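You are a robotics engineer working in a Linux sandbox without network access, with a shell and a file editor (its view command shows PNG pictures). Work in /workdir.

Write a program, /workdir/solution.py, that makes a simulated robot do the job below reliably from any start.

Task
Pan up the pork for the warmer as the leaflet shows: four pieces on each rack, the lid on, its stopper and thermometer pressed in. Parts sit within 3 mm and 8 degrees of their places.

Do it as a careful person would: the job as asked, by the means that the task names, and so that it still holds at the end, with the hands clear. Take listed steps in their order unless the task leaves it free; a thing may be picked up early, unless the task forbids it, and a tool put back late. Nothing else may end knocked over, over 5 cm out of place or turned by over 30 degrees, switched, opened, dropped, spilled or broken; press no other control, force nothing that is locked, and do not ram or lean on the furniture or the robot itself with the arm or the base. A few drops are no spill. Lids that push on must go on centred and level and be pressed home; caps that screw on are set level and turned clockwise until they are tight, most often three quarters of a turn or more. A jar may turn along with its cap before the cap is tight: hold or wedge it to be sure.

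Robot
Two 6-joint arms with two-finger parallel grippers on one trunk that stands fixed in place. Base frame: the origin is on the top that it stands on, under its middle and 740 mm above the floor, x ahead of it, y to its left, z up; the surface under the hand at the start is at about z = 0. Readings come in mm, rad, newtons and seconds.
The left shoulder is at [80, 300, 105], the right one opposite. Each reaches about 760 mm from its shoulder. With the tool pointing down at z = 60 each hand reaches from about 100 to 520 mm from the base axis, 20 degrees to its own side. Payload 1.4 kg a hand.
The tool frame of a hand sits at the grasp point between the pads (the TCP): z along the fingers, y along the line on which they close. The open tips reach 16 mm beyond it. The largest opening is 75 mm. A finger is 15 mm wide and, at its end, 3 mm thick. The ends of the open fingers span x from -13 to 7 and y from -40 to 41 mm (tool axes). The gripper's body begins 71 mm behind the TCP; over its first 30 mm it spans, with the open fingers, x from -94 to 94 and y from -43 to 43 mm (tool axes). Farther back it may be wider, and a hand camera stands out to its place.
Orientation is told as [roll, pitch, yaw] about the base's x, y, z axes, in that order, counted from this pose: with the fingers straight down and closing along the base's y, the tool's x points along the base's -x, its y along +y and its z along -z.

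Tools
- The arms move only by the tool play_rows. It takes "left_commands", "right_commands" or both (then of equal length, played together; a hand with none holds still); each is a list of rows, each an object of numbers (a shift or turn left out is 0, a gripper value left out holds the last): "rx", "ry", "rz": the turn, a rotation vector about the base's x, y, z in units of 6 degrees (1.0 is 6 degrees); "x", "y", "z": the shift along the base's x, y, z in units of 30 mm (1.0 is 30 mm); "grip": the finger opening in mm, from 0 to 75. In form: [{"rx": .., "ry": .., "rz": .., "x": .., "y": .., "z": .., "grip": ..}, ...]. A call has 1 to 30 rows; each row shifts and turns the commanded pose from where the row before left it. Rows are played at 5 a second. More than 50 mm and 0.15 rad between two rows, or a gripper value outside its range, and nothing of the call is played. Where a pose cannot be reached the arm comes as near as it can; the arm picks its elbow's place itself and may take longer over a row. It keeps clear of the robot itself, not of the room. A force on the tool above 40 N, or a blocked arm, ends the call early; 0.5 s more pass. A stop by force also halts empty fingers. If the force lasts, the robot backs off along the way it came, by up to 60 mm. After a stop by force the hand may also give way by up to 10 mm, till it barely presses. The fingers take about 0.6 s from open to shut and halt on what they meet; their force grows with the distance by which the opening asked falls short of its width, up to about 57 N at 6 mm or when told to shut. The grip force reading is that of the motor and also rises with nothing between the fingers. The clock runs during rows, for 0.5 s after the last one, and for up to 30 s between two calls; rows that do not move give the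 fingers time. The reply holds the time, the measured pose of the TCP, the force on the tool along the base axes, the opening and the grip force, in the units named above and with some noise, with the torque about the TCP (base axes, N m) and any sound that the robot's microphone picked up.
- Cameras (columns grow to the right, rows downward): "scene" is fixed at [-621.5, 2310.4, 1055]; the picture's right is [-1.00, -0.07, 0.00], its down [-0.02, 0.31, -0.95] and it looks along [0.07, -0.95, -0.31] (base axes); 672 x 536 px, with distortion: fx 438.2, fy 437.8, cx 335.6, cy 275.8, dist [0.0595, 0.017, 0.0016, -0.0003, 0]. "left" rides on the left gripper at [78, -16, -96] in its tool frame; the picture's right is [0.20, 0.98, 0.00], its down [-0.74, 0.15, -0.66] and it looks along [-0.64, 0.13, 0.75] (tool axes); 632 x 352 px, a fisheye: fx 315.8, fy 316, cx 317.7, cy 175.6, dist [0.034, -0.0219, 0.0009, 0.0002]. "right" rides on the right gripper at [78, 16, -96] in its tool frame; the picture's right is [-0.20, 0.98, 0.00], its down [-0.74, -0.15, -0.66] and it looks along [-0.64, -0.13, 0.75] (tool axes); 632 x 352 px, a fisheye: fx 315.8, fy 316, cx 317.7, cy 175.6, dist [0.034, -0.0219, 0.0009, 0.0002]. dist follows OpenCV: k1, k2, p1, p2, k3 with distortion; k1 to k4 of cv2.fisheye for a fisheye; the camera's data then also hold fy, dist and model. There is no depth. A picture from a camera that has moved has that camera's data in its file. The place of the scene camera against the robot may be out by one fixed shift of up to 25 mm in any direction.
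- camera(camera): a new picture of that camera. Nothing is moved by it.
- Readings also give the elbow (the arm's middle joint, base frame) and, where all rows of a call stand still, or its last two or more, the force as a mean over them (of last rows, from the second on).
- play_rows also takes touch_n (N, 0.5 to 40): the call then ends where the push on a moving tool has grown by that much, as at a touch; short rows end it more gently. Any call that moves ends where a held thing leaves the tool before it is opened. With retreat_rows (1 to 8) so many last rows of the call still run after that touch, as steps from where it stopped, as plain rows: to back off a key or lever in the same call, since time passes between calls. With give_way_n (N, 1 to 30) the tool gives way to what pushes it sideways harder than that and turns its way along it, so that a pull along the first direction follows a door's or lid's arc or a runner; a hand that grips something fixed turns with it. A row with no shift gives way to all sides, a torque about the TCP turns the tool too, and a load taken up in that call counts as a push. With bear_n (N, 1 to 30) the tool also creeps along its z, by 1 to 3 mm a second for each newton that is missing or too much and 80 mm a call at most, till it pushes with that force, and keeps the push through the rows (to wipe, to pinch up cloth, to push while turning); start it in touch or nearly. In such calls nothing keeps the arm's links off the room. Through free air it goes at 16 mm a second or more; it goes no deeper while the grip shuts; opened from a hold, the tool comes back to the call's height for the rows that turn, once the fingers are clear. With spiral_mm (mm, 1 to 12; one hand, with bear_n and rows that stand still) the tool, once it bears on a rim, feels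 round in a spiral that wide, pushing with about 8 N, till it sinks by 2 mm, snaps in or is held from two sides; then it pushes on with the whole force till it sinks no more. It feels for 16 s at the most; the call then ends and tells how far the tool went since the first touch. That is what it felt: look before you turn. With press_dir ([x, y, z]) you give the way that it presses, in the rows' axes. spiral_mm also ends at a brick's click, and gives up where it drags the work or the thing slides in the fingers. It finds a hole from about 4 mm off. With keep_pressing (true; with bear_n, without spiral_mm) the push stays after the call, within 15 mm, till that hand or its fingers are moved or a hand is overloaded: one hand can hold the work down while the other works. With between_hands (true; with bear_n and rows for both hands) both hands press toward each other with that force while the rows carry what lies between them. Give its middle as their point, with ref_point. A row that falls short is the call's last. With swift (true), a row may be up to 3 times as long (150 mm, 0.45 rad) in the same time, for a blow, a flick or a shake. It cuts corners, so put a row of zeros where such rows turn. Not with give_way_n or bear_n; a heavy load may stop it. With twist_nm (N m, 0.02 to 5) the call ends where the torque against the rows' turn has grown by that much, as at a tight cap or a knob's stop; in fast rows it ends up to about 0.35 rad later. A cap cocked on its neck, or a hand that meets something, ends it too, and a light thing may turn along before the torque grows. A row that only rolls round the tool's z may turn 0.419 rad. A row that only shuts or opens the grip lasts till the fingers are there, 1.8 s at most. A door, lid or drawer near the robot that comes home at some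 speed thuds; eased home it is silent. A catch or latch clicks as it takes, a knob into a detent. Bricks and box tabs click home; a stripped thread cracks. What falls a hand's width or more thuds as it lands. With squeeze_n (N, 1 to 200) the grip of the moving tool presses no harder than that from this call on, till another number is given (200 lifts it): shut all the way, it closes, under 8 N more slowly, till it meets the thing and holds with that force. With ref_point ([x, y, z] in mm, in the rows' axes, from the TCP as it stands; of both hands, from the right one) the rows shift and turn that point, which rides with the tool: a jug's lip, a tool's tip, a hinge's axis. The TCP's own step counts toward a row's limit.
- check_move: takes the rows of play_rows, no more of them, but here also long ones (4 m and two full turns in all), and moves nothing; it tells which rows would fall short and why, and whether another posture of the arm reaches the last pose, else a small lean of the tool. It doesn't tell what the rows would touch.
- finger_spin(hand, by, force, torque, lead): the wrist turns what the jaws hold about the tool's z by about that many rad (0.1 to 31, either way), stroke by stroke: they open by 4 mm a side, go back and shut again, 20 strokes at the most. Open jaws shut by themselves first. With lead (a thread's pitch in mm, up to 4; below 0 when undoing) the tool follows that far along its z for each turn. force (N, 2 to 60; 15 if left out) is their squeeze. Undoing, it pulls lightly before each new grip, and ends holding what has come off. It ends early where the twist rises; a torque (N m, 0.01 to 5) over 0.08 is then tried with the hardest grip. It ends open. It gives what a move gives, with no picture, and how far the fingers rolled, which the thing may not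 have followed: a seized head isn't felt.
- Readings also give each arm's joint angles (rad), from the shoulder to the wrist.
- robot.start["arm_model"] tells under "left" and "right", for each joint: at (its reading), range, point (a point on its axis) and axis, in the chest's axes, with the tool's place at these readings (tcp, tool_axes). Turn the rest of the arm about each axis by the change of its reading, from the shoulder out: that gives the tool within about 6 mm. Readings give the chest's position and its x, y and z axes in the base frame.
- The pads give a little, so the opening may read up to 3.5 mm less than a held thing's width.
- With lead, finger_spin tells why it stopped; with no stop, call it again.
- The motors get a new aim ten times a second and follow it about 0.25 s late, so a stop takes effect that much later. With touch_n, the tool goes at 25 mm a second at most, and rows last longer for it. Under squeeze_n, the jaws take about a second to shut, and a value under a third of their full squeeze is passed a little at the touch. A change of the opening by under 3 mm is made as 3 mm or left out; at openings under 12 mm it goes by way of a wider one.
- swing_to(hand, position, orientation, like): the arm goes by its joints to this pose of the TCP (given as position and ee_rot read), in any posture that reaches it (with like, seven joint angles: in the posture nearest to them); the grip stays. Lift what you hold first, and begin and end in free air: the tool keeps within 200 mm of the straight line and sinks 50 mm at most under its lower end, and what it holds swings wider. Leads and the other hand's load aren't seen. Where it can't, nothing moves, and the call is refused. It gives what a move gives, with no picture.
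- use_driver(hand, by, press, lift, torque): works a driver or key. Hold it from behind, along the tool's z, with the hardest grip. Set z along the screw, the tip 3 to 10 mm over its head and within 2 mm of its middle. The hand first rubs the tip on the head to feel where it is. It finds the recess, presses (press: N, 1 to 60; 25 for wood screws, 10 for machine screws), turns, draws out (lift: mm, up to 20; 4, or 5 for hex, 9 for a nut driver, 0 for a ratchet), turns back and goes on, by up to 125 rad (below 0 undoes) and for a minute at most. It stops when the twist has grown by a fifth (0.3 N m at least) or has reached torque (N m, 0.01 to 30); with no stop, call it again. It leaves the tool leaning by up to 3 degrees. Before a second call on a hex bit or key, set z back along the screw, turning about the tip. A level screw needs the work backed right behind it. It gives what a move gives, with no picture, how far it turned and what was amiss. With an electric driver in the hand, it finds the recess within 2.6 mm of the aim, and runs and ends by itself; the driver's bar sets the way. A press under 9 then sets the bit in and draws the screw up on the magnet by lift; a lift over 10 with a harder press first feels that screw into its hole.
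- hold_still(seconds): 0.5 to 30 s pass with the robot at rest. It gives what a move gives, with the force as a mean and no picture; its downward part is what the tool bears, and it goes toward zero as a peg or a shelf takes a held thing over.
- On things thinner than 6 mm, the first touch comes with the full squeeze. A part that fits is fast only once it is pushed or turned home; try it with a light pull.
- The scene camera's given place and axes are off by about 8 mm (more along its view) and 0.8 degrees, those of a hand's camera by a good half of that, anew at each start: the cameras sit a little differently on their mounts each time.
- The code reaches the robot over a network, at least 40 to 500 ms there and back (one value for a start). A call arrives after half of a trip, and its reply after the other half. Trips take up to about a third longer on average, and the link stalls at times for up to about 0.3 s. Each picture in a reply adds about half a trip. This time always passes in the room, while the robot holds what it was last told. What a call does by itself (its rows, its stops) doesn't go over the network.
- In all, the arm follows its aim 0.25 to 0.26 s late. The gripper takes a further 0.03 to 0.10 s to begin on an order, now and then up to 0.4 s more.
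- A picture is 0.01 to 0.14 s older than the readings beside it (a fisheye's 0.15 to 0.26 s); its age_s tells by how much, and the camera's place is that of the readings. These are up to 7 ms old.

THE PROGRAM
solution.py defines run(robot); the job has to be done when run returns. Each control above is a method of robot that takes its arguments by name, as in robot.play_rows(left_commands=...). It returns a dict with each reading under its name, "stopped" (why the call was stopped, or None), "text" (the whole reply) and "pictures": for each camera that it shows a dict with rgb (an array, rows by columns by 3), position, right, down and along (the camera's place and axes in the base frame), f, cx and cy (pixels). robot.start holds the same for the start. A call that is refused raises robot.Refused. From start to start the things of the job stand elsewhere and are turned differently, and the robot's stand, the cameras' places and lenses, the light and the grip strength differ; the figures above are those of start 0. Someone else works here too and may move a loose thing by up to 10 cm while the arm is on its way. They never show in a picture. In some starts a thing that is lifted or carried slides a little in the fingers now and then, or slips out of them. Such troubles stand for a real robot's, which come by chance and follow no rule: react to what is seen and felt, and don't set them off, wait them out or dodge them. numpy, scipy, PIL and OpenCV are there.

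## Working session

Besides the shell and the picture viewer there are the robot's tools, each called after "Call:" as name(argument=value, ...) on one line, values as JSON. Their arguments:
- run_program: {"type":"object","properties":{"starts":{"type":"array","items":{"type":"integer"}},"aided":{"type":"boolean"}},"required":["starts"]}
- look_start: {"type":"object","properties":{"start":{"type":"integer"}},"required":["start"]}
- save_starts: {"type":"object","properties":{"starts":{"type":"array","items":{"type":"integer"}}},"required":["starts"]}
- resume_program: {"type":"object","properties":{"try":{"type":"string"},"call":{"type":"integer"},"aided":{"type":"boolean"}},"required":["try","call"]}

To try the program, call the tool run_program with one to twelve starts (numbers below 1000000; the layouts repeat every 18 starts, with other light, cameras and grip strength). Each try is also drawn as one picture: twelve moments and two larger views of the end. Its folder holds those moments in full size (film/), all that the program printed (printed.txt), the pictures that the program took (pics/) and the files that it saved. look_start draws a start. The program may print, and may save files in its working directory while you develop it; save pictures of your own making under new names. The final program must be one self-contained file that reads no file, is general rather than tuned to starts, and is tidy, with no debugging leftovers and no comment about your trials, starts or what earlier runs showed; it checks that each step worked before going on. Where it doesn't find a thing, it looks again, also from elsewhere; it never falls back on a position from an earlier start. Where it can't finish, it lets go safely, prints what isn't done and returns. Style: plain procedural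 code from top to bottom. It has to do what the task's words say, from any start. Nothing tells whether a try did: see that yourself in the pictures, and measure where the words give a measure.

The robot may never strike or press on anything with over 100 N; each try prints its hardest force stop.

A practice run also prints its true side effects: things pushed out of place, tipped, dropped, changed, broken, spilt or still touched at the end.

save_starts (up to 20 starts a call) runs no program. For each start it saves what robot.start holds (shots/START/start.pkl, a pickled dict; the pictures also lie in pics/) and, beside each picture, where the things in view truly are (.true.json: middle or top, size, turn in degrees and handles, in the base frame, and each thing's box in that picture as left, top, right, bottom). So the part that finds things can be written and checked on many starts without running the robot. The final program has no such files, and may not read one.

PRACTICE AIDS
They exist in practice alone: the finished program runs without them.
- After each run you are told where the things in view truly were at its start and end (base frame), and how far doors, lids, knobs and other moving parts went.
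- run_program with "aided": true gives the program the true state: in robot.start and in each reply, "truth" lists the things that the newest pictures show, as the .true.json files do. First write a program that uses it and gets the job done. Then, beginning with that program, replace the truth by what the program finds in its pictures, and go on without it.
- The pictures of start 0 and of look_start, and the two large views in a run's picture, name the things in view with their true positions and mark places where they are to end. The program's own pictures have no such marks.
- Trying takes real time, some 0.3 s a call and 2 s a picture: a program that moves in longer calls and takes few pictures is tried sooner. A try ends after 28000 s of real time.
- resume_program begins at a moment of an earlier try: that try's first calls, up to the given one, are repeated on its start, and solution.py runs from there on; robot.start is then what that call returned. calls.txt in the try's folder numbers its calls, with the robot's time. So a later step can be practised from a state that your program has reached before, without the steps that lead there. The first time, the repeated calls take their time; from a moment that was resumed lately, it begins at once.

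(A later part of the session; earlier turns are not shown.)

```bash
cd /workdir; wc -l src/*.py; cat src/a_base.py src/b_models.py
```

```text
  179 src/a_base.py
  140 src/b_models.py
  170 src/c_fit.py
   72 src/d_search.py
  262 src/e_filter.py
  124 src/f_find.py
  120 src/g_space.py
  112 src/h_move.py
  232 src/i_look.py
  153 src/j_plan.py
  168 src/k_handle.py
   84 src/l_job.py
 1816 total
"""Pan up the pork: two racks with four pieces each, then the lid, its stopper and its thermometer.

Lengths are in mm and poses are 4 x 4 matrices in the frame of the table.  The hand cameras fit
models of the parts; one Kalman filter holds the poses of the parts and the errors of both arms.
"""
import re
from contextlib import suppress
from itertools import chain, islice, product

import cv2
import numpy as np
from scipy.sparse.csgraph import dijkstra
from scipy.spatial.transform import Rotation


class Record:
    """A bag of named values."""

    def __init__(self, **values):
        vars(self).update(values)


class Setback(Exception):
    """A step went wrong in a way that a fresh look and another try may mend."""


# ------------------------------------------------------------------ poses

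UP = np.array([0.0, 0.0, 1.0])
DEG = np.pi / 180


def shift(x=0.0, y=0.0, z=0.0):
    pose = np.eye(4)
    pose[:3, 3] = x, y, z
    return pose


def turn(axis, angle):
    """Rotation about axis 0, 1 or 2; an array of angles gives a stack of poses."""
    angle = np.asarray(angle, float)
    pose = np.zeros(angle.shape + (4, 4))
    i, j = (axis + 1) % 3, (axis + 2) % 3
    pose[..., axis, axis] = pose[..., 3, 3] = 1
    pose[..., i, i] = pose[..., j, j] = np.cos(angle)
    pose[..., j, i] = np.sin(angle)
    pose[..., i, j] = -np.sin(angle)
    return pose


def inverse(pose):
    return np.linalg.inv(pose)


def carry(pose, points):
    return points @ np.swapaxes(pose[..., :3, :3], -1, -2) + pose[..., None, :3, 3]


def nudge(pose, step):
    """Shift a pose by step[:3] and turn it about its own origin by the rotation vector step[3:]."""
    moved = pose.copy()
    moved[:3, :3] = cv2.Rodrigues(np.array(step[3:], float))[0] @ pose[:3, :3]
    moved[:3, 3] += step[:3]
    return moved


def difference(pose, origin):
    """The step that nudges origin to pose."""
    rotation = Rotation.from_matrix(pose[:3, :3] @ origin[:3, :3].T)
    return np.r_[pose[:3, 3] - origin[:3, 3], rotation.as_rotvec()]


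def heading(pose):
    return np.arctan2(pose[1, 0], pose[0, 0])


def length(vectors):
    return np.sqrt(np.sum(np.square(vectors), axis=-1))


def unit(vectors):
    return vectors / (length(vectors)[..., None] + 1e-9)


# ------------------------------------------------------------------ arms

SIDE = {"left": 1.0, "right": -1.0}
JOINT_LOW = np.array([-2.583, -1.536, 0.40, -1.536, 0.25, -2.059])
JOINT_HIGH = np.array([3.019, 2.059, 3.054, 1.536, 2.89, 2.059])
UPPER_ARM, FOREARM, ELBOW_BEND = 264.0, np.hypot(60, 245), np.arctan2(60, 245)
TCP_FROM_WRIST = np.array([44.0, 0.0, 166.3])
FINGERS_DOWN = turn(1, np.pi)


def mount(hand):
    return shift(60, 300 * SIDE[hand], 105)


def links(hand, joints):
    """Frames of the six links and of the tool, for one set of joint angles or a stack of them."""
    side, q = SIDE[hand], np.moveaxis(np.asarray(joints, float), -1, 0)
    frames = [mount(hand) @ turn(2, -side * q[0])]
    for step in (shift(20) @ turn(1, q[1]), shift(z=UPPER_ARM) @ turn(1, q[2]),
                 shift(-60, 0, 245) @ turn(1, q[3]), shift(z=74) @ turn(0, side * (np.pi / 2 - q[4])),
                 turn(2, -side * q[5]), shift(*TCP_FROM_WRIST)):
        frames.append(frames[-1] @ step)
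    return np.stack(frames, -3)


def solve_joints(hand, tool):
    """Joint angles for tool poses; NaN where the wrist is out of reach."""
    side = SIDE[hand]
    wrist = tool[..., :3, 3] - tool[..., :3, :3] @ TCP_FROM_WRIST - mount(hand)[:3, 3]
    azimuth = np.arctan2(wrist[..., 1], wrist[..., 0])
    local = turn(2, -azimuth) @ tool
    pitch = np.arctan2(local[..., 0, 2], local[..., 2, 2]) % (2 * np.pi)
    swing = np.arcsin(np.clip(-local[..., 1, 2], -1, 1))
    rest = turn(0, -swing) @ turn(1, -pitch) @ local
    out = np.hypot(wrist[..., 0], wrist[..., 1]) - 20 - 74 * np.sin(pitch)
    rise = wrist[..., 2] - 74 * np.cos(pitch)
    cosine = (out ** 2 + rise ** 2 - UPPER_ARM ** 2 - FOREARM ** 2) / (2 * UPPER_ARM * FOREARM)
    bend = np.arccos(np.where(np.abs(cosine) < 1, cosine, np.nan))
    shoulder = np.arctan2(out, rise) - np.arctan2(FOREARM * np.sin(bend), UPPER_ARM + FOREARM * np.cos(bend))
    elbow = bend + ELBOW_BEND
    return np.stack([-side * azimuth, shoulder, elbow, pitch - shoulder - elbow, np.pi / 2 - side * swing,
                     -side * np.arctan2(rest[..., 1, 0], rest[..., 0, 0])], -1)


def joint_room(joints):
    """Angle left to the nearest joint limit; negative where there is no solution."""
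    return np.nan_to_num(np.minimum(joints - JOINT_LOW, JOINT_HIGH - joints).min(-1), nan=-1.0)


def joint_axes(hand, frames):
    side = SIDE[hand]
    return np.stack([frames[..., link, :3, axis] * sign for link, (axis, sign) in
                     enumerate([(2, -side), (1, 1), (1, 1), (1, 1), (0, -side), (2, -side)])], -2)


def weight_torques(hand, frames, load=0.0):
    """Torque in N m that the arm's own weight and a load in kg put on each joint."""
    origins = frames[..., :3, 3]
    along = frames[..., 6, :3, 2]
    masses = [(1, 1.47, (origins[..., 1, :] + origins[..., 2, :]) / 2),
              (2, 0.98, (origins[..., 2, :] + origins[..., 3, :]) / 2),
              (3, 0.46, (origins[..., 3, :] + origins[..., 4, :]) / 2),
              (4, 0.35, origins[..., 4, :] + 10 * along),
              (5, 0.60, origins[..., 4, :] + 80 * along), (5, load, origins[..., 6, :])]
    axes, torques = joint_axes(hand, frames), np.zeros(frames.shape[:-3] + (6,))
    for link, mass, centre in masses:
        lever = centre[..., None, :] - origins[..., :link + 1, :]
        torques[..., :link + 1] += 9.81e-3 * mass * (lever[..., 0] * axes[..., :link + 1, 1]
                                                     - lever[..., 1] * axes[..., :link + 1, 0])
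    return torques


# ------------------------------------------------------------------ cameras

FOCAL, CENTRE = np.array([315.8, 316.0]), np.array([317.7, 175.6])
DISTORTION = (0.034, -0.0219, 0.0009, 0.0002)
WIDTH, HEIGHT = 632, 352


def camera_mount(hand):
    side = SIDE[hand]
    axes = [[0.2028 * side, 0.9792, 0], [-0.7386, 0.1529 * side, -0.6566], [-0.643, 0.1332 * side, 0.7542]]
    pose = shift(78, -16.2 * side, -96.3)
    pose[:3, :3] = Rotation.from_matrix(np.transpose(axes)).as_matrix()
    return pose


def project(points):
    """Pixels of points given in the frame of a hand camera."""
    radius = np.hypot(points[..., 0], points[..., 1]) + 1e-9
    angle = np.minimum(np.arctan2(radius, points[..., 2]), 1.5)
    bent = angle * np.polyval(DISTORTION[::-1] + (1.0,), angle ** 2)
    return CENTRE + FOCAL * points[..., :2] * (bent / radius)[..., None]


# ------------------------------------------------------------------ models of the things

GREY, MEAT, RED, BLUE, MOTTLE = range(5)


def strip(corners, spacing, radius=0.0, bright=0, face=(0, 0), up=UP, channel=GREY):
    """Edge samples along a polyline.

    A row holds the point, the tangent, the brighter side, the direction that it shows to, the radius
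    if it is a bright bar, and the picture channel.  Sides count outward from a counterclockwise loop.
    """
    corners = np.array(corners, float)
    steps = np.diff(corners, axis=0)
    ends = np.r_[0, np.cumsum(length(steps))]
    count = max(round(ends[-1] / spacing), 1)
    places = (np.arange(count) + 0.5) * ends[-1] / count
    index = np.searchsorted(ends, places) - 1
    tangents = unit(steps[index])
    outward = unit(np.cross(tangents, up))
    return np.column_stack([corners[index] + (places - ends[index])[:, None] * tangents, tangents, bright * outward,
                            face[0] * outward + face[1] * np.array(up), np.full(count, radius), np.full(count, channel)])


def loop(half_x, half_y, corner, z, x=0.0, y=0.0):
    """A closed counterclockwise rectangle with round corners."""
    arcs = []
    for quarter, signs in enumerate([(1, 1), (-1, 1), (-1, -1), (1, -1)]):
        angles = (quarter + np.linspace(0, 1, 7)) * np.pi / 2
        centre = np.multiply(signs, (half_x - corner, half_y - corner)) + (x, y)
        arcs.append(np.c_[centre + corner * np.c_[np.cos(angles), np.sin(angles)], np.full(7, z)])
    return np.vstack(arcs + [arcs[0][:1]])


def ring(radius, z, x=0.0, y=0.0):
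    return loop(radius, radius, radius, z, x, y)


def slab(half_x, half_y, corner, low, high, x=0.0, y=0.0, wall=1e3):
    """An upright solid over a rounded rectangle; hollow if a wall thickness is given."""
    return np.array([x, y, (low + high) / 2, half_x - corner, half_y - corner, (high - low) / 2, corner, wall])


def distance_to(solids, points, beyond):
    """Signed distance from points to the nearest of the (pose, slabs) solids, exact up to beyond."""
    flat = points.reshape(-1, 3)
    nearest = np.full(len(flat), beyond + 1.0)
    for pose, slabs in solids:
        local = (flat - pose[:3, 3]) @ pose[:3, :3]
        size = slabs[:, 3:6] + slabs[:, 6:7] * [1, 1, 0] + beyond
        close = np.all((local > (slabs[:, :3] - size).min(0)) & (local < (slabs[:, :3] + size).max(0)), 1)
        if close.any():
            x, y, z = np.moveaxis(np.abs(local[close, None] - slabs[:, :3]) - slabs[:, 3:6], -1, 0)
            side = np.hypot(np.maximum(x, 0), np.maximum(y, 0)) + np.minimum(np.maximum(x, y), 0) - slabs[:, 6]
            side = np.maximum(side, -side - slabs[:, 7])
            gap = np.hypot(np.maximum(side, 0), np.maximum(z, 0)) + np.minimum(np.maximum(side, z), 0)
            nearest[close] = np.minimum(nearest[close], gap.min(1))
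    return nearest.reshape(points.shape[:-1])


def model(name, slabs, edges=(), bodies=(), **options):
    """A kind of thing; its origin lies on the surface that it stands on.

    slabs fill its volume, edges are its visible lines, and bodies are convex parts known by their outline.
    sketch, if given, stands in for both in the search.  twins are the moves after which it looks much the same.
    """
    traits = dict(channel=GREY, roughness=0.3, spacing=3.0, needed=0.45, period=np.pi, opaque=True, mass=0.02,
                  sketch=[], twins=[])
    return Record(name=name, slabs=np.array(slabs), edges=np.vstack([np.zeros((0, 14)), *edges]), bodies=list(bodies),
                  **{**traits, **options})


def rack_model(name, deck, half_width):
    """Wires along x at the height deck, raised cross bars, a tab in the middle and four legs."""
    bars = (-133.6, -73.5, 73.5, 133.6)
    edges = [strip([(-128, y, deck), (128, y, deck)], 8 if abs(y) == 60 else 24, 1.2) for y in range(-60, 61, 12)]
    edges += [strip([(x, -56, deck + 6.9), (x, 56, deck + 6.9)], 4, 1.5) for x in bars]
    edges += [strip([(0, -22, deck + 32.3), (0, 22, deck + 32.3)], 4, 2)]
    slabs = [slab(136, 62, 0, deck - 2, deck + 1.5), slab(2, 25, 0, deck, deck + 33)]
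    slabs += [slab(1.5, 62, 0, deck, deck + 8.5, x) for x in bars]
    slabs += [slab(2, 2, 0, 0, deck, x, y) for x in (-116, 116) for y in (2 - half_width, half_width - 2)]
    return model(name, slabs, edges, mass=0.15, twins=[shift(y=12 * wires) for wires in (-3, -2, -1, 1, 2, 3)])


def lathe(*profile):
    """Corners of a round convex body from (radius, z) pairs."""
    return np.vstack([ring(radius, z) for radius, z in profile])


def skin(profile, spacing):
    """Samples all over a loaf that is given by the half length, half width and height of its contours."""
    parts = []
    for low, high in zip(profile, profile[1:]):
        _, out, up = high - low
        count = round(np.hypot(out, up) / spacing)
        for x, y, z in low + np.outer(np.arange(count) + 0.5, high - low) / count:
            parts.append(strip(loop(x, y, y, z), spacing, face=unit(np.array([up, -out]))))
    return np.vstack(parts)


PAN_FLOOR, LOW_DECK, TALL_DECK, GRATE_TOP = 4.0, 7.9, 60.4, 18.0
GROMMET_X, GROMMET_Z, HANDLE_Z = 73.5, 78.5, 105.0
PORK_BOX = np.array([104.0, 46.0])
PORK_PROFILE = np.array([(30, 1, 0), (41, 12, 0.3), (46, 17, 2.5), (50.3, 19.5, 10), (50.4, 20.5, 20), (44, 17.5, 32),
                         (33, 10.5, 38.6), (23, 0.5, 40)])
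PAN = model("pan", [slab(158, 92, 39, 55, 60, wall=9), slab(151, 86, 34, 0, 55, wall=5), slab(145, 80, 30, 0, PAN_FLOOR)],
            [strip(loop(149.3, 83, 31, 59.8), 7, bright=1), strip(loop(157.6, 91.9, 39.7, 59.3), 7),
             strip(loop(146.6, 81.4, 29.6, 2.2), 7, bright=1, face=(1, -0.25))], needed=0.4)
LOW_RACK = rack_model("low rack", LOW_DECK, 62.5)
TALL_RACK = rack_model("tall rack", TALL_DECK, 76)
LID = model("lid", [slab(157, 91, 39, 0, 8), slab(148, 82, 30, 8, 40), slab(145, 79, 27, 40, 68), slab(137, 71, 20, 68, 76),
                    slab(40, 6, 6, 99, 112), slab(6, 6, 6, 76, 99, -34), slab(6, 6, 6, 76, 99, 34)],
            [strip([(-24, 0, HANDLE_Z), (24, 0, HANDLE_Z)], 3, 6)]
            + [strip(ring(8, 80.2, x), 3, bright=-1, face=(1, 0.1)) for x in (-34, 34)]
            + [strip(ring(radius, z, side * GROMMET_X), spacing, bright=bright) for side, radius, z, spacing, bright in
               ((-1, 11.3, GROMMET_Z, 3, -1), (-1, 6, 77.2, 2.4, 1), (1, 9.1, GROMMET_Z, 3, -1), (1, 2.6, 77.2, 1.6, 1))],
            [loop(157, 91.2, 39.5, 5.5),
             np.vstack([loop(144.6 + more, 78.7 + more, 27 + more, z) for more, z in ((3.9, 7), (0, 59), (-2.8, 65.7), (-14, 74.7))])],
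            sketch=[strip(loop(157, 91.2, 39.5, 5.5), 16), strip(loop(142, 76, 24, 66), 24), strip([(-30, 0, HANDLE_Z), (30, 0, HANDLE_Z)], 2, 6)]
            + [strip(ring(10, GROMMET_Z, x), 3, bright=-1) for x in (-GROMMET_X, GROMMET_X)], 
            twins=[turn(2, np.pi)], spacing=7.0, needed=0.4, mass=0.45)
GRATE = model("grate", [slab(152, 140, 4, 0, 13.5), slab(152, 128, 0, 13.5, GRATE_TOP)],
              [strip([(-146, y, 17), (146, y, 17)], 20, 1.5) for y in np.linspace(-126.4, 126.4, 15)]
              + [strip(loop(151, 137.4, 4, 11.4), 8)], needed=0.35, opaque=False)
PORK = model("pork", [slab(50, 21.5, 20, 0, 28), slab(44, 16, 15, 28, 40)],
             bodies=[np.vstack([loop(x, y, y, z) for x, y, z in PORK_PROFILE[2:-1]])], skin=skin(PORK_PROFILE, 2.5),
             channel=MEAT, roughness=2.0, spacing=4.0, needed=0.4, mass=0.1)
STOPPER = model("stopper", [slab(5.3, 5.3, 5.3, 0, 8), slab(13, 13, 13, 8, 12), slab(8.5, 8.5, 8.5, 12, 28.5)],
                bodies=[lathe((4.6, 0), (5.3, 1), (5.3, 7.9)), lathe((12.7, 7.9), (12.7, 10.8), (7.5, 13)),
                        lathe((7.5, 13), (8.5, 25.8), (7.1, 27.7))], channel=RED, spacing=1.5, period=0.0)
THERMOMETER = model("thermometer", [slab(2.2, 2.2, 2.2, 0, 21.5), slab(7.5, 7.5, 7.5, 21.5, 25.5), slab(21, 21, 21, 25.5, 38)],
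                    [strip(ring(19.1, 37.7), 1.2, bright=-1, face=(-1, 0.2)), strip(ring(21, 35.6), 2.5, bright=-1, face=(1, -0.5))],
                    [lathe((2.2, 0), (2.2, 22)), lathe((7.5, 21.5), (7.5, 26)), lathe((19.7, 25.5), (21, 27.6), (21, 35.5), (19.1, 37.7))],
                    spacing=5.0, period=0.0)
HOLDER = model("holder", [slab(60, 22, 0, 0, 30), slab(81, 11, 0, 0, 5)],
               bodies=[np.vstack([loop(58.5, 20.5, 0, z) for z in (0, 30)])], channel=BLUE, roughness=1.0, needed=0.35)
LEAFLET = model("leaflet", [slab(212, 96 - z / 4, 0, z, z + 45, y=z / 4) for z in range(0, 265, 45)],
                [strip([(-210, -94, 3), (210, -94, 3), (210, 42, 265), (-210, 42, 265), (-210, -94, 3)], 12,
                       bright=-1, up=(0, -0.89, 0.46))], roughness=2.0, needed=0.35, period=2 * np.pi)
```

```bash
cd /workdir; cat src/c_fit.py src/d_search.py
```

```text
# ------------------------------------------------------------------ fitting a model to a picture

NEAR = np.array([5, 5, 7, 2 * DEG, 2 * DEG, 3 * DEG])


def carry_edges(pose, edges):
    directions = edges[:, 3:12].reshape(-1, 3, 3) @ pose[:3, :3].T
    return np.hstack([carry(pose, edges[:, :3]), directions.reshape(-1, 9), edges[:, 12:]])


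def edges_of(kind, pose, camera):
    """The model's edges in the table frame, with the outline that its round bodies show to this camera."""
    return carry_edges(pose, np.vstack([kind.edges] + outline(kind, (inverse(pose) @ camera)[:3, 3])))


def outline(kind, eye):
    """Edge samples round the union of the model's convex bodies, as seen from eye."""
    ahead = unit(-eye)
    across = unit(np.cross(ahead, np.eye(3)[np.argmin(np.abs(ahead))]))
    plane = np.stack([across, np.cross(ahead, across)], 1)
    rims = []
    for body in kind.bodies:
        depths = (body - eye) @ ahead / length(eye)
        flat = np.float32((body - eye) @ plane / depths[:, None])
        order = cv2.convexHull(flat, returnPoints=False)[:, 0]
        order = np.r_[order, order[0]]
        rims.append((flat[order], depths[order]))
    parts = []
    for flat, depths in rims:
        part = strip(flat @ plane.T, kind.spacing, bright=0 if kind.channel == GREY else -1, up=ahead, channel=kind.channel)
        ends = np.r_[0, np.cumsum(length(np.diff(flat, axis=0)))]
        depth = np.interp((np.arange(len(part)) + 0.5) * ends[-1] / len(part), ends, depths)
        clear = np.ones(len(part), bool)
        for other, _ in rims:
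            if other is not flat:
                clear &= [cv2.pointPolygonTest(other, point, True) < -0.3 for point in (part[:, :3] @ plane).tolist()]
        part[:, :3] = eye + (part[:, :3] - eye) * depth[:, None]
        parts.append(part[clear])
    return parts


def sample(image, pixels):
    flat = np.float32(pixels).reshape(len(pixels), -1, 2)
    return cv2.remap(image, flat, None, cv2.INTER_LINEAR, borderMode=cv2.BORDER_REPLICATE).reshape(pixels.shape[:-1])


def in_picture(view, points):
    """Which points lie in the part of the picture that the fingers leave free."""
    pixels = project(carry(inverse(view.camera), points))
    inside = np.all((pixels > 0) & (pixels < [WIDTH - 1, HEIGHT - 1]), -1)
    columns, rows = np.moveaxis(np.where(inside[..., None], pixels, 0).round().astype(int), -1, 0)
    return inside & view.free[rows, columns]


def facing(view, edges):
    back = unit(view.camera[:3, 3] - edges[:, :3])
    return (np.sum(back * edges[:, 9:12], 1) >= 0) & (length(np.cross(back, edges[:, 3:6])) > 0.2)


def in_sight(view, edges, screens=(), backdrops=()):
    """Which edge samples face the camera, lie in the picture, are behind no screen and before no backdrop."""
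    back = view.camera[:3, 3] - edges[:, :3]
    seen = facing(view, edges) & in_picture(view, edges[:, :3])
    for solids, steps in ((screens, np.r_[0, np.geomspace(4, 260, 24)]), (backdrops, -np.arange(5, 200, 12))):
        if len(solids) and seen.any():
            steps = np.minimum(steps, length(back[seen])[:, None] - 30)
            rays = edges[seen, None, :3] + steps[..., None] * unit(back[seen])[:, None]
            seen[seen] = distance_to(solids, rays, 1).min(1) > 1
    return seen


def profiles(view, edges, centre, reach):
    """How strongly each edge shows at half-pixel steps across it, and how a change of pose moves it."""
    into_camera = inverse(view.camera)
    points = edges[:, :3]
    pixels = project(carry(into_camera, points))
    slopes = np.stack([project(carry(into_camera, points + step)) - pixels for step in np.eye(3)], 1)
    along = unit(np.einsum("ni,nij->nj", edges[:, 3:6], slopes))
    across = along[:, ::-1] * [1, -1]
    gradient = np.einsum("nij,nj->ni", slopes, across)
    offsets = np.arange(-reach, reach + 0.1, 0.5)
    is_bar = edges[:, 12] > 0
    half_width = np.where(is_bar, np.maximum(length(gradient) * edges[:, 12], 0.9), 0)
    sides = np.stack([-half_width + 0.8, -half_width - 0.8, half_width + 0.8, half_width - 0.8], 1)
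    spots = (pixels[:, None, None, None] + (sides[:, :, None] + offsets)[..., None, None] * across[:, None, None, None]
             + np.array([-1.5, 0, 1.5])[:, None] * along[:, None, None, None])
    values = np.zeros(spots.shape[:3])
    for channel in np.unique(edges[:, 13]).astype(int):
        chosen = edges[:, 13] == channel
        values[chosen] = sample(view.images[channel], spots[chosen]).mean(-1)
    rise, fall = values[:, 0] - values[:, 1], values[:, 3] - values[:, 2]
    sign = np.sign(np.sum(gradient * edges[:, 6:9], 1))[:, None]
    strength = np.where(is_bar[:, None], (rise + fall) / 2 - np.abs(rise - fall) / 4,
                        np.where(sign == 0, np.abs(rise), rise * sign))
    return strength, np.hstack([gradient, np.cross(points - centre, gradient)])


def peaks(strength):
    """Offsets in pixels and weights of the local maxima of each profile."""
    before, here, after = strength[:, :-2], strength[:, 1:-1], strength[:, 2:]
    is_peak = (here >= before) & (here > after) & (here > 0.025)
    offsets = (np.arange(here.shape[1]) - (here.shape[1] - 1) / 2) / 2
    offsets = offsets + 0.25 * (before - after) / np.minimum(before - 2 * here + after, -1e-6)
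    return np.where(is_peak, offsets, 0), np.where(is_peak, np.tanh(here / 0.12), 0)


def best_guess(strength, jacobian, spread):
    """The change of pose, drawn from its spread, that puts the most samples on edges."""
    random = np.random.default_rng(0)
    root, rows = np.linalg.cholesky(spread), np.arange(len(strength))
    response = np.float32(np.pad(np.tanh(np.maximum(strength, 0) / 0.15), ((0, 0), (1, 1))))
    middle = response.shape[1] // 2
    chosen = np.zeros((1, 6))
    for size, count in ((1.1, 1500), (0.45, 60), (0.2, 50), (0.08, 40)):
        blur = max(size * middle / 16, 1)
        smooth = cv2.GaussianBlur(response, (0, 1), blur, sigmaY=0.01)
        draws = np.vstack([chosen, (chosen + size * random.normal(size=(count, len(chosen), 6))).reshape(-1, 6)])
        columns = np.clip(np.rint(2 * draws @ (jacobian @ root).T).astype(int) + middle, 0, 2 * middle)
        scores = smooth[rows, columns].mean(1) - 0.002 * length(draws) ** 2
        chosen = draws[np.argsort(-scores)[:10]]
    return root @ chosen[0]


def fit(view, kind, expected, spread, hidden_by=(), start=None):
    """Fit a model near its expected pose, or near start; gives the pose, its spread and how well it matched.

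    score is the part of the visible edges that was found beyond chance, share the part that was visible.
    """
    pose, firmness = expected if start is None else start, np.linalg.inv(spread)
    for stage, width in enumerate((0, 1.5, 1.0, 0.7)):
        edges = edges_of(kind, pose, view.camera)
        if stage < 2 or kind.bodies:
            seen = in_sight(view, edges, *hidden_by)
        if seen.sum() < 12:
            return Record(pose=expected, score=0.0, share=0.0, surprise=0.0)
        share, edges = seen.sum() / max(facing(view, edges).sum(), seen.sum()), edges[seen]
        if stage == 0:
            jacobian = profiles(view, edges, pose[:3, 3], 0)[1]
            near = spread if start is None else np.linalg.inv(firmness + np.diag(NEAR ** -2.0))
            reach = np.ceil(min(3 * np.percentile(np.sqrt(np.sum(jacobian @ near * jacobian, 1)), 80), 30))
            if reach > 3:
                pose = nudge(pose, best_guess(*profiles(view, edges, pose[:3, 3], reach), near))
            continue
        slack = np.hypot(1, kind.roughness * FOCAL[0] / np.median(length(edges[:, :3] - view.camera[:3, 3])))
        width *= slack
        reach = np.ceil(5 * width)
        strength, jacobian = profiles(view, edges, pose[:3, 3], reach)
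        offsets, weights = peaks(strength)
        so_far, step = difference(pose, expected), np.zeros(6)
        for _ in range(4):
            belief = weights * np.exp(-0.5 * ((offsets - (jacobian @ step)[:, None]) / width) ** 2)
            total = belief.sum(1)
            trust = total / (total + 0.15) / slack ** 2
            target = np.sum(belief * offsets, 1) / (total + 1e-9)
            information = firmness + jacobian.T @ (jacobian * trust[:, None])
            step = np.linalg.solve(information, jacobian.T @ (trust * target) - firmness @ so_far)
        pose = nudge(pose, step)
    chance = min(weights.sum(1).mean() * 1.25 * width / (reach - 0.5), 0.8)
    step = difference(pose, expected)
    return Record(pose=pose, spread=np.linalg.inv(information), step=step, surprise=step @ firmness @ step,
                  score=(belief.max(1).mean() - chance) / (1 - chance), share=share, edges=edges, found=belief.max(1))


def best_twin(view, kind, pose, hidden_by):
    """Of a pose and those in which the thing looks much the same, the move to the one that matches best, and its fit."""
    moves = [np.eye(4), *kind.twins]
    fits = [fit(view, kind, pose @ move, np.diag(NEAR / 5) ** 2, hidden_by) for move in moves]
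    return max(zip(moves, fits), key=lambda pair: pair[1].score * pair[1].share ** 0.1)


# ------------------------------------------------------------------ searching a picture

CELL, MARGIN = 6.0, 40
DIRECTIONS = np.arange(12) * np.pi / 12


def ground(centre, radius, z, cell):
    """A level square grid of points, indexed by x and then by y."""
    steps = np.arange(-radius, radius, cell) + cell / 2
    x, y = np.meshgrid(centre[0] + steps, centre[1] + steps, indexing="ij")
    return np.stack([x, y, np.full_like(x, z)], -1)


def edge_maps(view, channel, centre, radius, z):
    """Per direction and per cell of a level plane: how clearly a step up, a step down, a bar or any step shows."""
    points = ground(centre, radius, z, CELL / 2)
    seen = in_picture(view, points) & (length(points - view.camera[:3, 3]) < 750)
    flat = sample(view.images[channel], project(carry(inverse(view.camera), points)))
    dx, dy, dxx, dyy, dxy = (cv2.Sobel(flat, -1, in_y, in_x, scale=0.25)
                             for in_x, in_y in ((1, 0), (0, 1), (2, 0), (0, 2), (1, 1)))
    slope, twist = np.hypot(dx, dy) + 1e-6, np.hypot(dxx - dyy, 2 * dxy) + 1e-6
    step_size = np.tanh(slope / 0.15) * seen
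    bar_size = np.tanh(np.maximum(twist - dxx - dyy, 0) / 0.4) * seen
    maps = []
    for angle in np.float32(DIRECTIONS):
        cosine = (dx * np.cos(angle) + dy * np.sin(angle)) / slope
        double = ((dyy - dxx) * np.cos(2 * angle) - 2 * dxy * np.sin(2 * angle)) / twist
        layers = [size * np.maximum(1 - (1 - agreement) / fade, 0) for size, agreement, fade in
                  ((step_size, cosine, 0.1), (step_size, -cosine, 0.1), (bar_size, double, 0.4))]
        maps.append([cv2.dilate(layer, np.ones((4, 4)))[1::2, 1::2] for layer in layers])
    maps = np.array(maps)
    maps = np.concatenate([maps, maps[:, :2].max(1, keepdims=True)], 1)
    return np.int8(100 * (maps - 0.6 * maps.mean(0)))


def template(kind, rest):
    """About a hundred edge samples that show from anywhere above a thing."""
    if kind.sketch and rest[2, 2] > 0.99:
        return np.vstack(kind.sketch) + np.eye(14)[2] * rest[2, 3]
    edges = edges_of(kind, rest, shift(z=2000))
    if kind.bodies:
        edges[len(kind.edges):, 2] = edges[len(kind.edges):, 2].mean()
    edges = edges[edges[:, 11] >= 0]
    return edges[::max(len(edges) // 110, 1)]


def search(view, kind, rest, centre, radius, count, cache):
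    """The turns and level shifts of the pose rest, within radius of centre, that best explain a picture."""
    size = 2 * round(radius / CELL)
    edges = template(kind, rest)
    levels = [(kind.channel, z) for z in np.round(edges[:, 2] / 16 + 0.01) * 16]
    for channel, z in set(levels) - set(cache):
        cache[channel, z] = edge_maps(view, channel, centre, (size / 2 + MARGIN) * CELL, z)
    normals = np.cross(edges[:, 3:6], UP)
    polarity = np.sign(np.sum(normals * edges[:, 6:9], 1))
    yaws = np.arange(0, (kind.period if rest[2, 2] > 0.99 else 2 * np.pi) + 0.01, 4 * DEG)
    scores = np.zeros((len(yaws), size, size), np.int16)
    for score, yaw in zip(scores, yaws):
        cells = np.rint(carry(turn(2, yaw), edges[:, :3])[:, :2] / CELL).astype(int) + MARGIN
        facing = np.rint((np.arctan2(normals[:, 1], normals[:, 0]) + yaw + np.pi * (polarity < 0)) * 12 / np.pi) % 24
        layers = np.where(edges[:, 12] > 0, 2, np.where(polarity == 0, 3, facing // 12))
        for (i, j), level, direction, layer in zip(cells.tolist(), levels, (facing % 12).astype(int), layers.astype(int)):
            score += cache[level][direction, layer, i:i + size, j:j + size]
    best, best_yaw, poses = scores.max(0), yaws[scores.argmax(0)], []
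    while len(poses) < count and best.max() > 15 * len(edges):
        i, j = np.unravel_index(best.argmax(), best.shape)
        x, y = centre[:2] + (np.array([i, j]) - size / 2 + 0.5) * CELL
        poses.append(shift(x, y) @ turn(2, best_yaw[i, j]) @ rest)
        best[max(i - 4, 0):i + 5, max(j - 4, 0):j + 5] = 0
    return poses
```

```bash
cd /workdir; cat src/e_filter.py src/f_find.py
```

```text
# ------------------------------------------------------------------ the estimate of arms and things

# An arm's errors: joint offsets, joint give per N m, a drift that fades with posture, and its mount.
OFFSETS, GIVE, DRIFT, BASE = slice(0, 6), slice(6, 12), slice(12, 18), slice(18, 24)
USUAL_ERRORS = np.r_[np.r_[np.zeros(6), 0, 0.06, 0, 0.15, 0.75, 0, np.zeros(6)] * DEG, 2.8, 0, -1, 0, -0.87 * DEG, 0]
ERROR_SIZES = np.r_[np.r_[0.6, 0.6, 0.7, 2.7, 1.8, 2.7, 0.001, 0.03, 0.03, 0.2, 0.25, 0.3,
                          0.1, 0.08, 0.1, 0.15, 0.15, 0.15] * DEG, 11, 4, 4, np.array([0.3, 0.55, 0.1]) * DEG]
BACKLASH = np.array([0.14, 0, 0, 0, 0.04, 0.04]) * DEG
MOUNT_SIZES = np.array([4, 4, 4, 0.5 * DEG, 0.5 * DEG, 0.5 * DEG])


def new_world(robot):
    arms = {hand: Record(hand=hand, errors=USUAL_ERRORS.copy(), slot=slice(24 * index, 24 * index + 24),
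                         camera=camera_mount(hand), mount_spread=np.diag(MOUNT_SIZES ** 2), held=None,
                         joints=np.zeros(6), last_look=np.zeros(6), slack=np.zeros(6), failures=[])
            for index, hand in enumerate(SIDE)}
    world = Record(robot=robot, arms=arms, things=[], spread=np.diag(np.tile(ERROR_SIZES, 2) ** 2),
                   unexplored=[], random=np.random.default_rng(0))
    note(world, robot.start)
    return world


def note(world, reply):
    """Take in the readings of a reply."""
    for hand, arm in world.arms.items():
        joints = np.delete(reply[hand + "_joint angles"], 2)
        arm.slack = np.clip(arm.slack - (joints - arm.joints), -BACKLASH, BACKLASH)
        arm.joints, arm.opening = joints, reply[hand + "_grip_width"]
        if arm.held:
            move(world, arm.held, tool_pose(arm) @ arm.held.grip)
    return reply


def riders(world, thing):
    """The things that have been put on or into this one."""
    direct = [other for other in world.things if other.place and other.place.parent is thing]
    return direct + [rider for other in direct for rider in riders(world, other)]


def move(world, thing, pose):
    """Give a thing a new pose; what it carries goes along."""
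    change = pose @ inverse(thing.pose)
    for moved in [thing, *riders(world, thing)]:
        moved.pose = change @ moved.pose


def joint_errors(arm, joints, load=None):
    load = (arm.held.kind.mass if arm.held else 0.0) if load is None else load
    return arm.errors[OFFSETS] + arm.errors[DRIFT] + arm.errors[GIVE] * weight_torques(arm.hand, links(arm.hand, joints), load)


def mount_error(arm):
    return nudge(mount(arm.hand), arm.errors[BASE]) @ inverse(mount(arm.hand))


def true_links(arm, joints):
    """Where the links truly are at these joint readings."""
    return mount_error(arm) @ links(arm.hand, joints + joint_errors(arm, joints))


def tool_pose(arm):
    return true_links(arm, arm.joints + arm.slack)[6]


def joints_for(arm, tool):
    """The joint readings at which the tool truly has this pose."""
    joints = solve_joints(arm.hand, inverse(mount_error(arm)) @ tool)
    return joints - joint_errors(arm, joints)


def turned_spread(pose, sizes):
    """The spread in table axes of errors whose sizes are given along the pose's heading."""
    axes = np.kron(np.eye(2), turn(2, heading(pose))[:3, :3])
    return axes @ np.diag(np.square(sizes)) @ axes.T


def add_thing(world, kind):
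    count = len(world.spread)
    world.spread = np.pad(world.spread, (0, 6))
    world.things.append(Record(kind=kind, slot=slice(count, count + 6), pose=None, place=None, seen=False, checked=False,
                               covered=False, corrections=0))
    return world.things[-1]


def forget(world, thing, pose, sizes):
    """Start a thing's estimate anew at this pose."""
    thing.pose, thing.checked = pose, False
    world.spread[thing.slot] = world.spread[:, thing.slot] = 0
    world.spread[thing.slot, thing.slot] = turned_spread(pose, sizes)


def loosen(world, thing, sizes):
    world.spread[thing.slot, thing.slot] += turned_spread(thing.pose, sizes)


def solids(things):
    return [(thing.pose, thing.kind.slabs) for thing in things if thing.pose is not None]


def blinds(world, thing):
    """The solids that may hide a thing, and those against which its outline would not show."""
    others = [other for other in world.things if other is not thing]
    return (solids(other for other in others if other.kind.opaque),
            solids(other for other in others if other.kind.channel == thing.kind.channel != GREY))


def aim(world, view):
    """Bring a view's camera pose up to date; the drift of other postures is forgotten on the way."""
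    arm = view.arm
    kept = np.exp(-length(view.joints - arm.last_look) / 1.2)
    arm.last_look = view.joints
    arm.errors[DRIFT] *= kept
    index = np.arange(arm.slot.start, arm.slot.stop)[DRIFT]
    world.spread[index] *= kept
    world.spread[:, index] *= kept
    world.spread[index, index] += (1 - kept ** 2) * ERROR_SIZES[DRIFT] ** 2
    view.camera = true_links(arm, view.joints)[6] @ arm.camera


def arm_effect(world, arm, joints, point):
    """How the errors of the estimate shift and turn a point that rides with the hand."""
    frames = true_links(arm, joints)
    axes = joint_axes(arm.hand, frames)
    by_joint = np.hstack([np.cross(axes, point - frames[:6, :3, 3]), axes]).T
    by_mount = np.eye(6)
    by_mount[:3, 3:] = np.cross(np.eye(3), point - mount(arm.hand)[:3, 3]).T
    effect = np.zeros((6, len(world.spread)))
    effect[:, arm.slot] = np.hstack([by_joint, by_joint * weight_torques(arm.hand, frames), by_joint, by_mount])
    return effect


def is_exact(kind):
    """Whether a model is so true to its thing that any view of it tells where it is."""
    return kind.roughness < 1


def fit_noise(kind, ray):
    """What a fit to one picture may be off by, for the model is not exact; most of it along the ray."""
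    span = length(kind.slabs[:, 3:5] + kind.slabs[:, 6:7]).max()
    error = kind.roughness / 1.5 + length(ray) / 1500
    noise = np.diag(np.square([error] * 3 + [2 * error / span] * 2 + [error / span]))
    noise[:3, :3] += np.outer(ray, ray) * (error / span) ** 2
    return noise


def absorb(world, effect, spread, step, new_spread):
    """Kalman update: a quantity that was expected with this spread has moved by step and has new_spread."""
    gain = np.linalg.solve(spread, effect @ world.spread).T
    change = gain @ step
    world.spread -= gain @ (spread - new_spread) @ gain.T
    world.spread = (world.spread + world.spread.T) / 2
    for arm in world.arms.values():
        arm.errors = arm.errors + change[arm.slot]
    for thing in world.things:
        if thing.pose is not None:
            thing.pose = nudge(thing.pose, change[thing.slot])


def examine(world, view, thing, start=None):
    """Fit a thing where it is expected."""
    aim(world, view)
    centre = thing.pose[:3, 3]
    effect = -arm_effect(world, view.arm, view.joints, centre)
    effect[:, thing.slot] = np.eye(6)
    spread = effect @ world.spread @ effect.T + fit_noise(thing.kind, centre - view.camera[:3, 3])
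    found = fit(view, thing.kind, thing.pose, spread, blinds(world, thing), start)
    found.good = found.score > thing.kind.needed and found.share > 0.15 and found.surprise < 28
    found.effect, found.prior = effect, spread
    return found


def observe(world, view, thing, start=None):
    """Fit a thing where it is expected and, if it is there, learn from the fit."""
    found = examine(world, view, thing, start)
    if found.good:
        absorb(world, found.effect, found.prior, found.step, found.spread)
    return found


def measure_pork(world, view, thing):
    """Centre a piece between its extremes as seen from above: the pieces differ in shape but fill the same box."""
    aim(world, view)
    grid = ground((0, 0), 64, 18, 0.5)[:, 68:-68]
    meat = sample(view.images[MEAT], project(carry(inverse(view.camera) @ thing.pose, grid))) > 0.5
    labels = cv2.connectedComponents(cv2.morphologyEx(np.uint8(meat), cv2.MORPH_OPEN, np.ones((5, 5))))[1]
    spots = grid[labels == np.bincount(labels[labels > 0], minlength=2).argmax()][:, :2]
    if len(spots) == 0:
        return False
    excess = np.abs(np.ptp(spots, axis=0) - PORK_BOX)
    effect = -arm_effect(world, view.arm, view.joints, thing.pose[:3, 3])
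    effect[:, thing.slot] = np.eye(6)
    effect = thing.pose[:3, :2].T @ effect[:3]
    noise = np.diag(np.array([0.6, 0.9]) ** 2 + (excess / 3) ** 2 + (excess / 4) ** 4)
    spread = effect @ world.spread @ effect.T + noise
    absorb(world, effect, spread, (spots.min(0) + spots.max(0)) / 2, np.zeros((2, 2)))
    return True


def remember(world):
    return world.spread.copy(), [(item, vars(item).copy()) for item in [*world.arms.values(), *world.things]]


def recall(world, memory):
    world.spread = memory[0].copy()
    for item, fields in memory[1]:
        vars(item).update(fields)


# ------------------------------------------------------------------ pictures

FINGER = np.array([(6.7, 0, 16), (6.7, 2.6, 16), (-5.5, 0, 16), (-5.5, 2.6, 16),
                   (6.7, 0, -10.4), (6.7, 7.5, -10.4), (-27, 0, -10.4), (-27, 7.5, -10.4),
                   (6.7, 2, -53.3), (6.7, 25.5, -53.3), (-64, 2, -53.3), (-64, 25.5, -53.3),
                   (6.7, 2, -72), (6.7, 25.5, -72), (-64, 2, -72), (-64, 25.5, -72)])


def free_pixels(arm):
    """The part of the picture that the gripper does not cover."""
    free = np.ones((HEIGHT, WIDTH), np.uint8)
    parts = [FINGER[rows] * [1, side, 1] + [0, side * arm.opening / 2, 0]
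             for side in (1, -1) for rows in (slice(0, 8), slice(4, 16))]
    shares = np.linspace(0, 1, 5)[:, None, None, None]
    for corners in parts + [loop(45, 48, 0, -60, -38)[::7], loop(45, 48, 0, -75, -38)[::7]]:
        dense = (shares * corners + (1 - shares) * corners[:, None]).reshape(-1, 3)
        cv2.fillConvexPoly(free, cv2.convexHull(project(carry(inverse(arm.camera), dense)).astype(np.int32)), 0)
    return cv2.erode(free, np.ones((9, 9)), borderValue=0) > 0


def channels(rgb):
    """Local contrast, three cuts of a redness that is blind to grey, brass and colour cast, and a mottle without glints."""
    grey = cv2.GaussianBlur(np.float32(rgb).mean(2), (0, 0), 0.5) + 12
    logs = np.log(cv2.GaussianBlur(np.float32(rgb), (0, 0), 0.7) + 12)
    redness = logs @ np.float32([1, -1.6, 0.6])
    redness -= np.median(redness[np.abs(redness - np.percentile(redness[::5], 30)) < 0.1])
    meat = cv2.GaussianBlur(cv2.medianBlur(4 * np.clip(redness, 0.08, 0.24), 5), (0, 0), 0.7)
    mottle = np.log(np.maximum(np.float32(rgb) @ np.float32([1, 0, -0.7]), 0) + 15)
    return [grey / cv2.GaussianBlur(grey, (0, 0), 12), meat, np.maximum(redness - 0.35, 0), np.clip(-3 * redness, 0.1, 0.7),
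            cv2.GaussianBlur(mottle, (0, 0), 1.5) - cv2.GaussianBlur(mottle, (0, 0), 10)]


def take_view(world, arm):
    rgb = world.robot.camera(camera=arm.hand)["pictures"][arm.hand]["rgb"]
    view = Record(arm=arm, joints=arm.joints + arm.slack, free=free_pixels(arm), images=channels(rgb))
    aim(world, view)
    return view


def find_camera_mount(arm, view):
    """Correct the camera's place on the hand from the edges of the open fingers."""
    edges = []
    for side in (1, -1):
        corners = FINGER * [1, side, 1] + [0, side * arm.opening / 2, 0]
        far_edge = [(-5.6, side * arm.opening / 2, 15.3), (-48, side * (arm.opening / 2 + 2.2), -34.6)]
        edges += [strip(corners[[0, 1, 5, 9]], 2, bright=-side, up=(1, 0, 0)), strip(far_edge, 3, bright=side, up=(1, 0, 0))]
    on_hand = Record(camera=arm.camera, images=view.images, free=np.indices((HEIGHT, WIDTH))[0] < 295)
    found = fit(on_hand, model("fingers", [], edges), np.eye(4), arm.mount_spread)
    if found.score > 0.5 and found.surprise < 28:
        arm.camera = inverse(found.pose) @ arm.camera
        arm.mount_spread = found.spread + np.diag((MOUNT_SIZES / 20) ** 2)
    return found


# ------------------------------------------------------------------ finding things

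WANTED = [PAN, GRATE, LOW_RACK, TALL_RACK, LID, HOLDER, LEAFLET] + [PORK] * 8 + [STOPPER, THERMOMETER]
SMALL = ("pork", "stopper", "thermometer")
ON_TABLE = np.array([60, 60, 0.3, 0.1 * DEG, 0.1 * DEG, 0.5])


def supports(world, thing):
    return solids(other for other in world.things if other is not thing and other.kind in (GRATE, PAN, LID, LOW_RACK, TALL_RACK))


def doubt(world, thing, pose):
    """The sizes of the errors of a pose that a search has given; pork may lie aslant on an edge."""
    kind = thing.kind
    if kind is PORK:
        ends = carry(pose, np.array([(x, 0, 0) for x in np.linspace(-52, 52, 9)]))
        gaps = distance_to(supports(world, thing), ends, 5)
        level = gaps.max() < 3 or (gaps.min() > 5 and abs(pose[2, 3]) < 3)
        return np.array([12, 12, 2 if level else 7, 1 * DEG, (1 if level else 12) * DEG, 12 * DEG])
    return np.array([12, 12, 5, 2 * DEG, 2 * DEG, 0.01]) if kind.name in SMALL else ON_TABLE


def middle(kind, pose):
    return carry(pose, UP[None] * (kind.slabs[:, 2] + kind.slabs[:, 5]).max() / 2)[0]


def onto_support(world, thing, pose, eye):
    """Slide a small thing along the line of sight until it stands on something."""
    if thing.kind.name not in SMALL:
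        return pose
    ray = middle(thing.kind, pose) - eye
    steps = (np.arange(150, -1, -3.0) - pose[2, 3])[:, None] / ray[2] * ray
    stands = np.r_[distance_to(supports(world, thing), pose[:3, 3] + steps[:-1], 1) < 1, True]
    return shift(*steps[stands.argmax()]) @ pose


def sightings(world, view, things, centre, radius, floor=0.0):
    """Search one picture for things of these kinds; gives the fits that are worth a closer look."""
    aim(world, view)
    cache, results = {}, []
    for thing in things:
        kind = thing.kind
        for pose in search(view, kind, shift(z=floor), centre, radius, 9 if kind is PORK else 3, cache):
            pose = onto_support(world, thing, pose, view.camera[:3, 3])
            effect = arm_effect(world, view.arm, view.joints, pose[:3, 3])
            spread = (effect @ world.spread @ effect.T + turned_spread(pose, doubt(world, thing, pose))
                      + fit_noise(kind, pose[:3, 3] - view.camera[:3, 3]))
            found = fit(view, kind, pose, spread, blinds(world, thing)[:1], pose)
            if found.score < 0.6 * kind.needed or found.surprise > 20:
                continue
            if kind.twins:
                found = best_twin(view, kind, found.pose, blinds(world, thing)[:1])[1]
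            if found.score > kind.needed and found.share > 0.35:
                results.append(Record(kind=kind, view=view, rest=pose, seen=inverse(view.camera) @ found.pose,
                                      quality=found.score * np.sqrt(found.share)))
    return sorted(results, key=lambda sighting: -sighting.quality)


def headed_like(pose, like):
    return pose @ turn(2, np.pi) if pose[:3, 0] @ like[:3, 0] < 0 else pose


def seen_pose(world, sighting):
    """Where a sighting puts its thing now."""
    aim(world, sighting.view)
    return sighting.view.camera @ sighting.seen


def adopt(world, thing, sighting):
    """Start a thing's estimate from a sighting, unless another thing is there."""
    pose = seen_pose(world, sighting)
    others = solids(other for other in world.things if other is not thing and other.kind is not HOLDER)
    if distance_to(others, middle(thing.kind, pose)[None], 0)[0] < 0:
        return False
    rest = shift(*pose[:2, 3], sighting.rest[2, 3]) @ turn(2, heading(pose))
    forget(world, thing, rest, doubt(world, thing, rest))
    return observe(world, sighting.view, thing, pose).good


def agreement(world, views, thing):
    """Fit a thing in all views, nearest first; how much more speaks for its being there than against it."""
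    ordered = sorted(views, key=lambda view: length(view.camera[:3, 3] - thing.pose[:3, 3]))
    fits = [observe(world, view, thing) for view in ordered if length(view.camera[:3, 3] - thing.pose[:3, 3]) < 680]
    return sum(found.share * (1 if found.good else -1) for found in fits)


def sight_table(world, views, things):
    """Search what each view shows of the table."""
    kinds = list({thing.kind.name: thing for thing in things}.values())
    results = []
    for view in views:
        ahead = view.camera[:3, 2] - 0.15 * view.camera[:3, 1]
        centre = view.camera[:3, 3] + ahead * min(view.camera[2, 3] / max(-ahead[2], 0.1), 500)
        results += sightings(world, view, kinds, centre, 390)
    return sorted(results, key=lambda sighting: -sighting.quality)


def calibrate(world, landmarks, candidates):
    """Learn the arms' errors from sightings of the parts that can be told from a single picture."""
    left = candidates
    for _ in range(2):
        waiting, left = left, []
        for sighting in waiting:
            thing, memory = next(thing for thing in landmarks if thing.kind is sighting.kind), remember(world)
            if not (adopt(world, thing, sighting) if thing.pose is None
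                    else observe(world, sighting.view, thing, headed_like(seen_pose(world, sighting), thing.pose)).good):
                recall(world, memory)
                left.append(sighting)
    for thing in landmarks:
        thing.pose = None
    world.spread *= 4


def identify(world, views, things, candidates):
    """Give each thing the best of the sightings that the other views bear out."""
    for thing in things:
        for sighting in [sighting for sighting in candidates if sighting.kind is thing.kind]:
            candidates.remove(sighting)
            memory = remember(world)
            if adopt(world, thing, sighting) and agreement(world, views, thing) > 0.5:
                break
            recall(world, memory)
```

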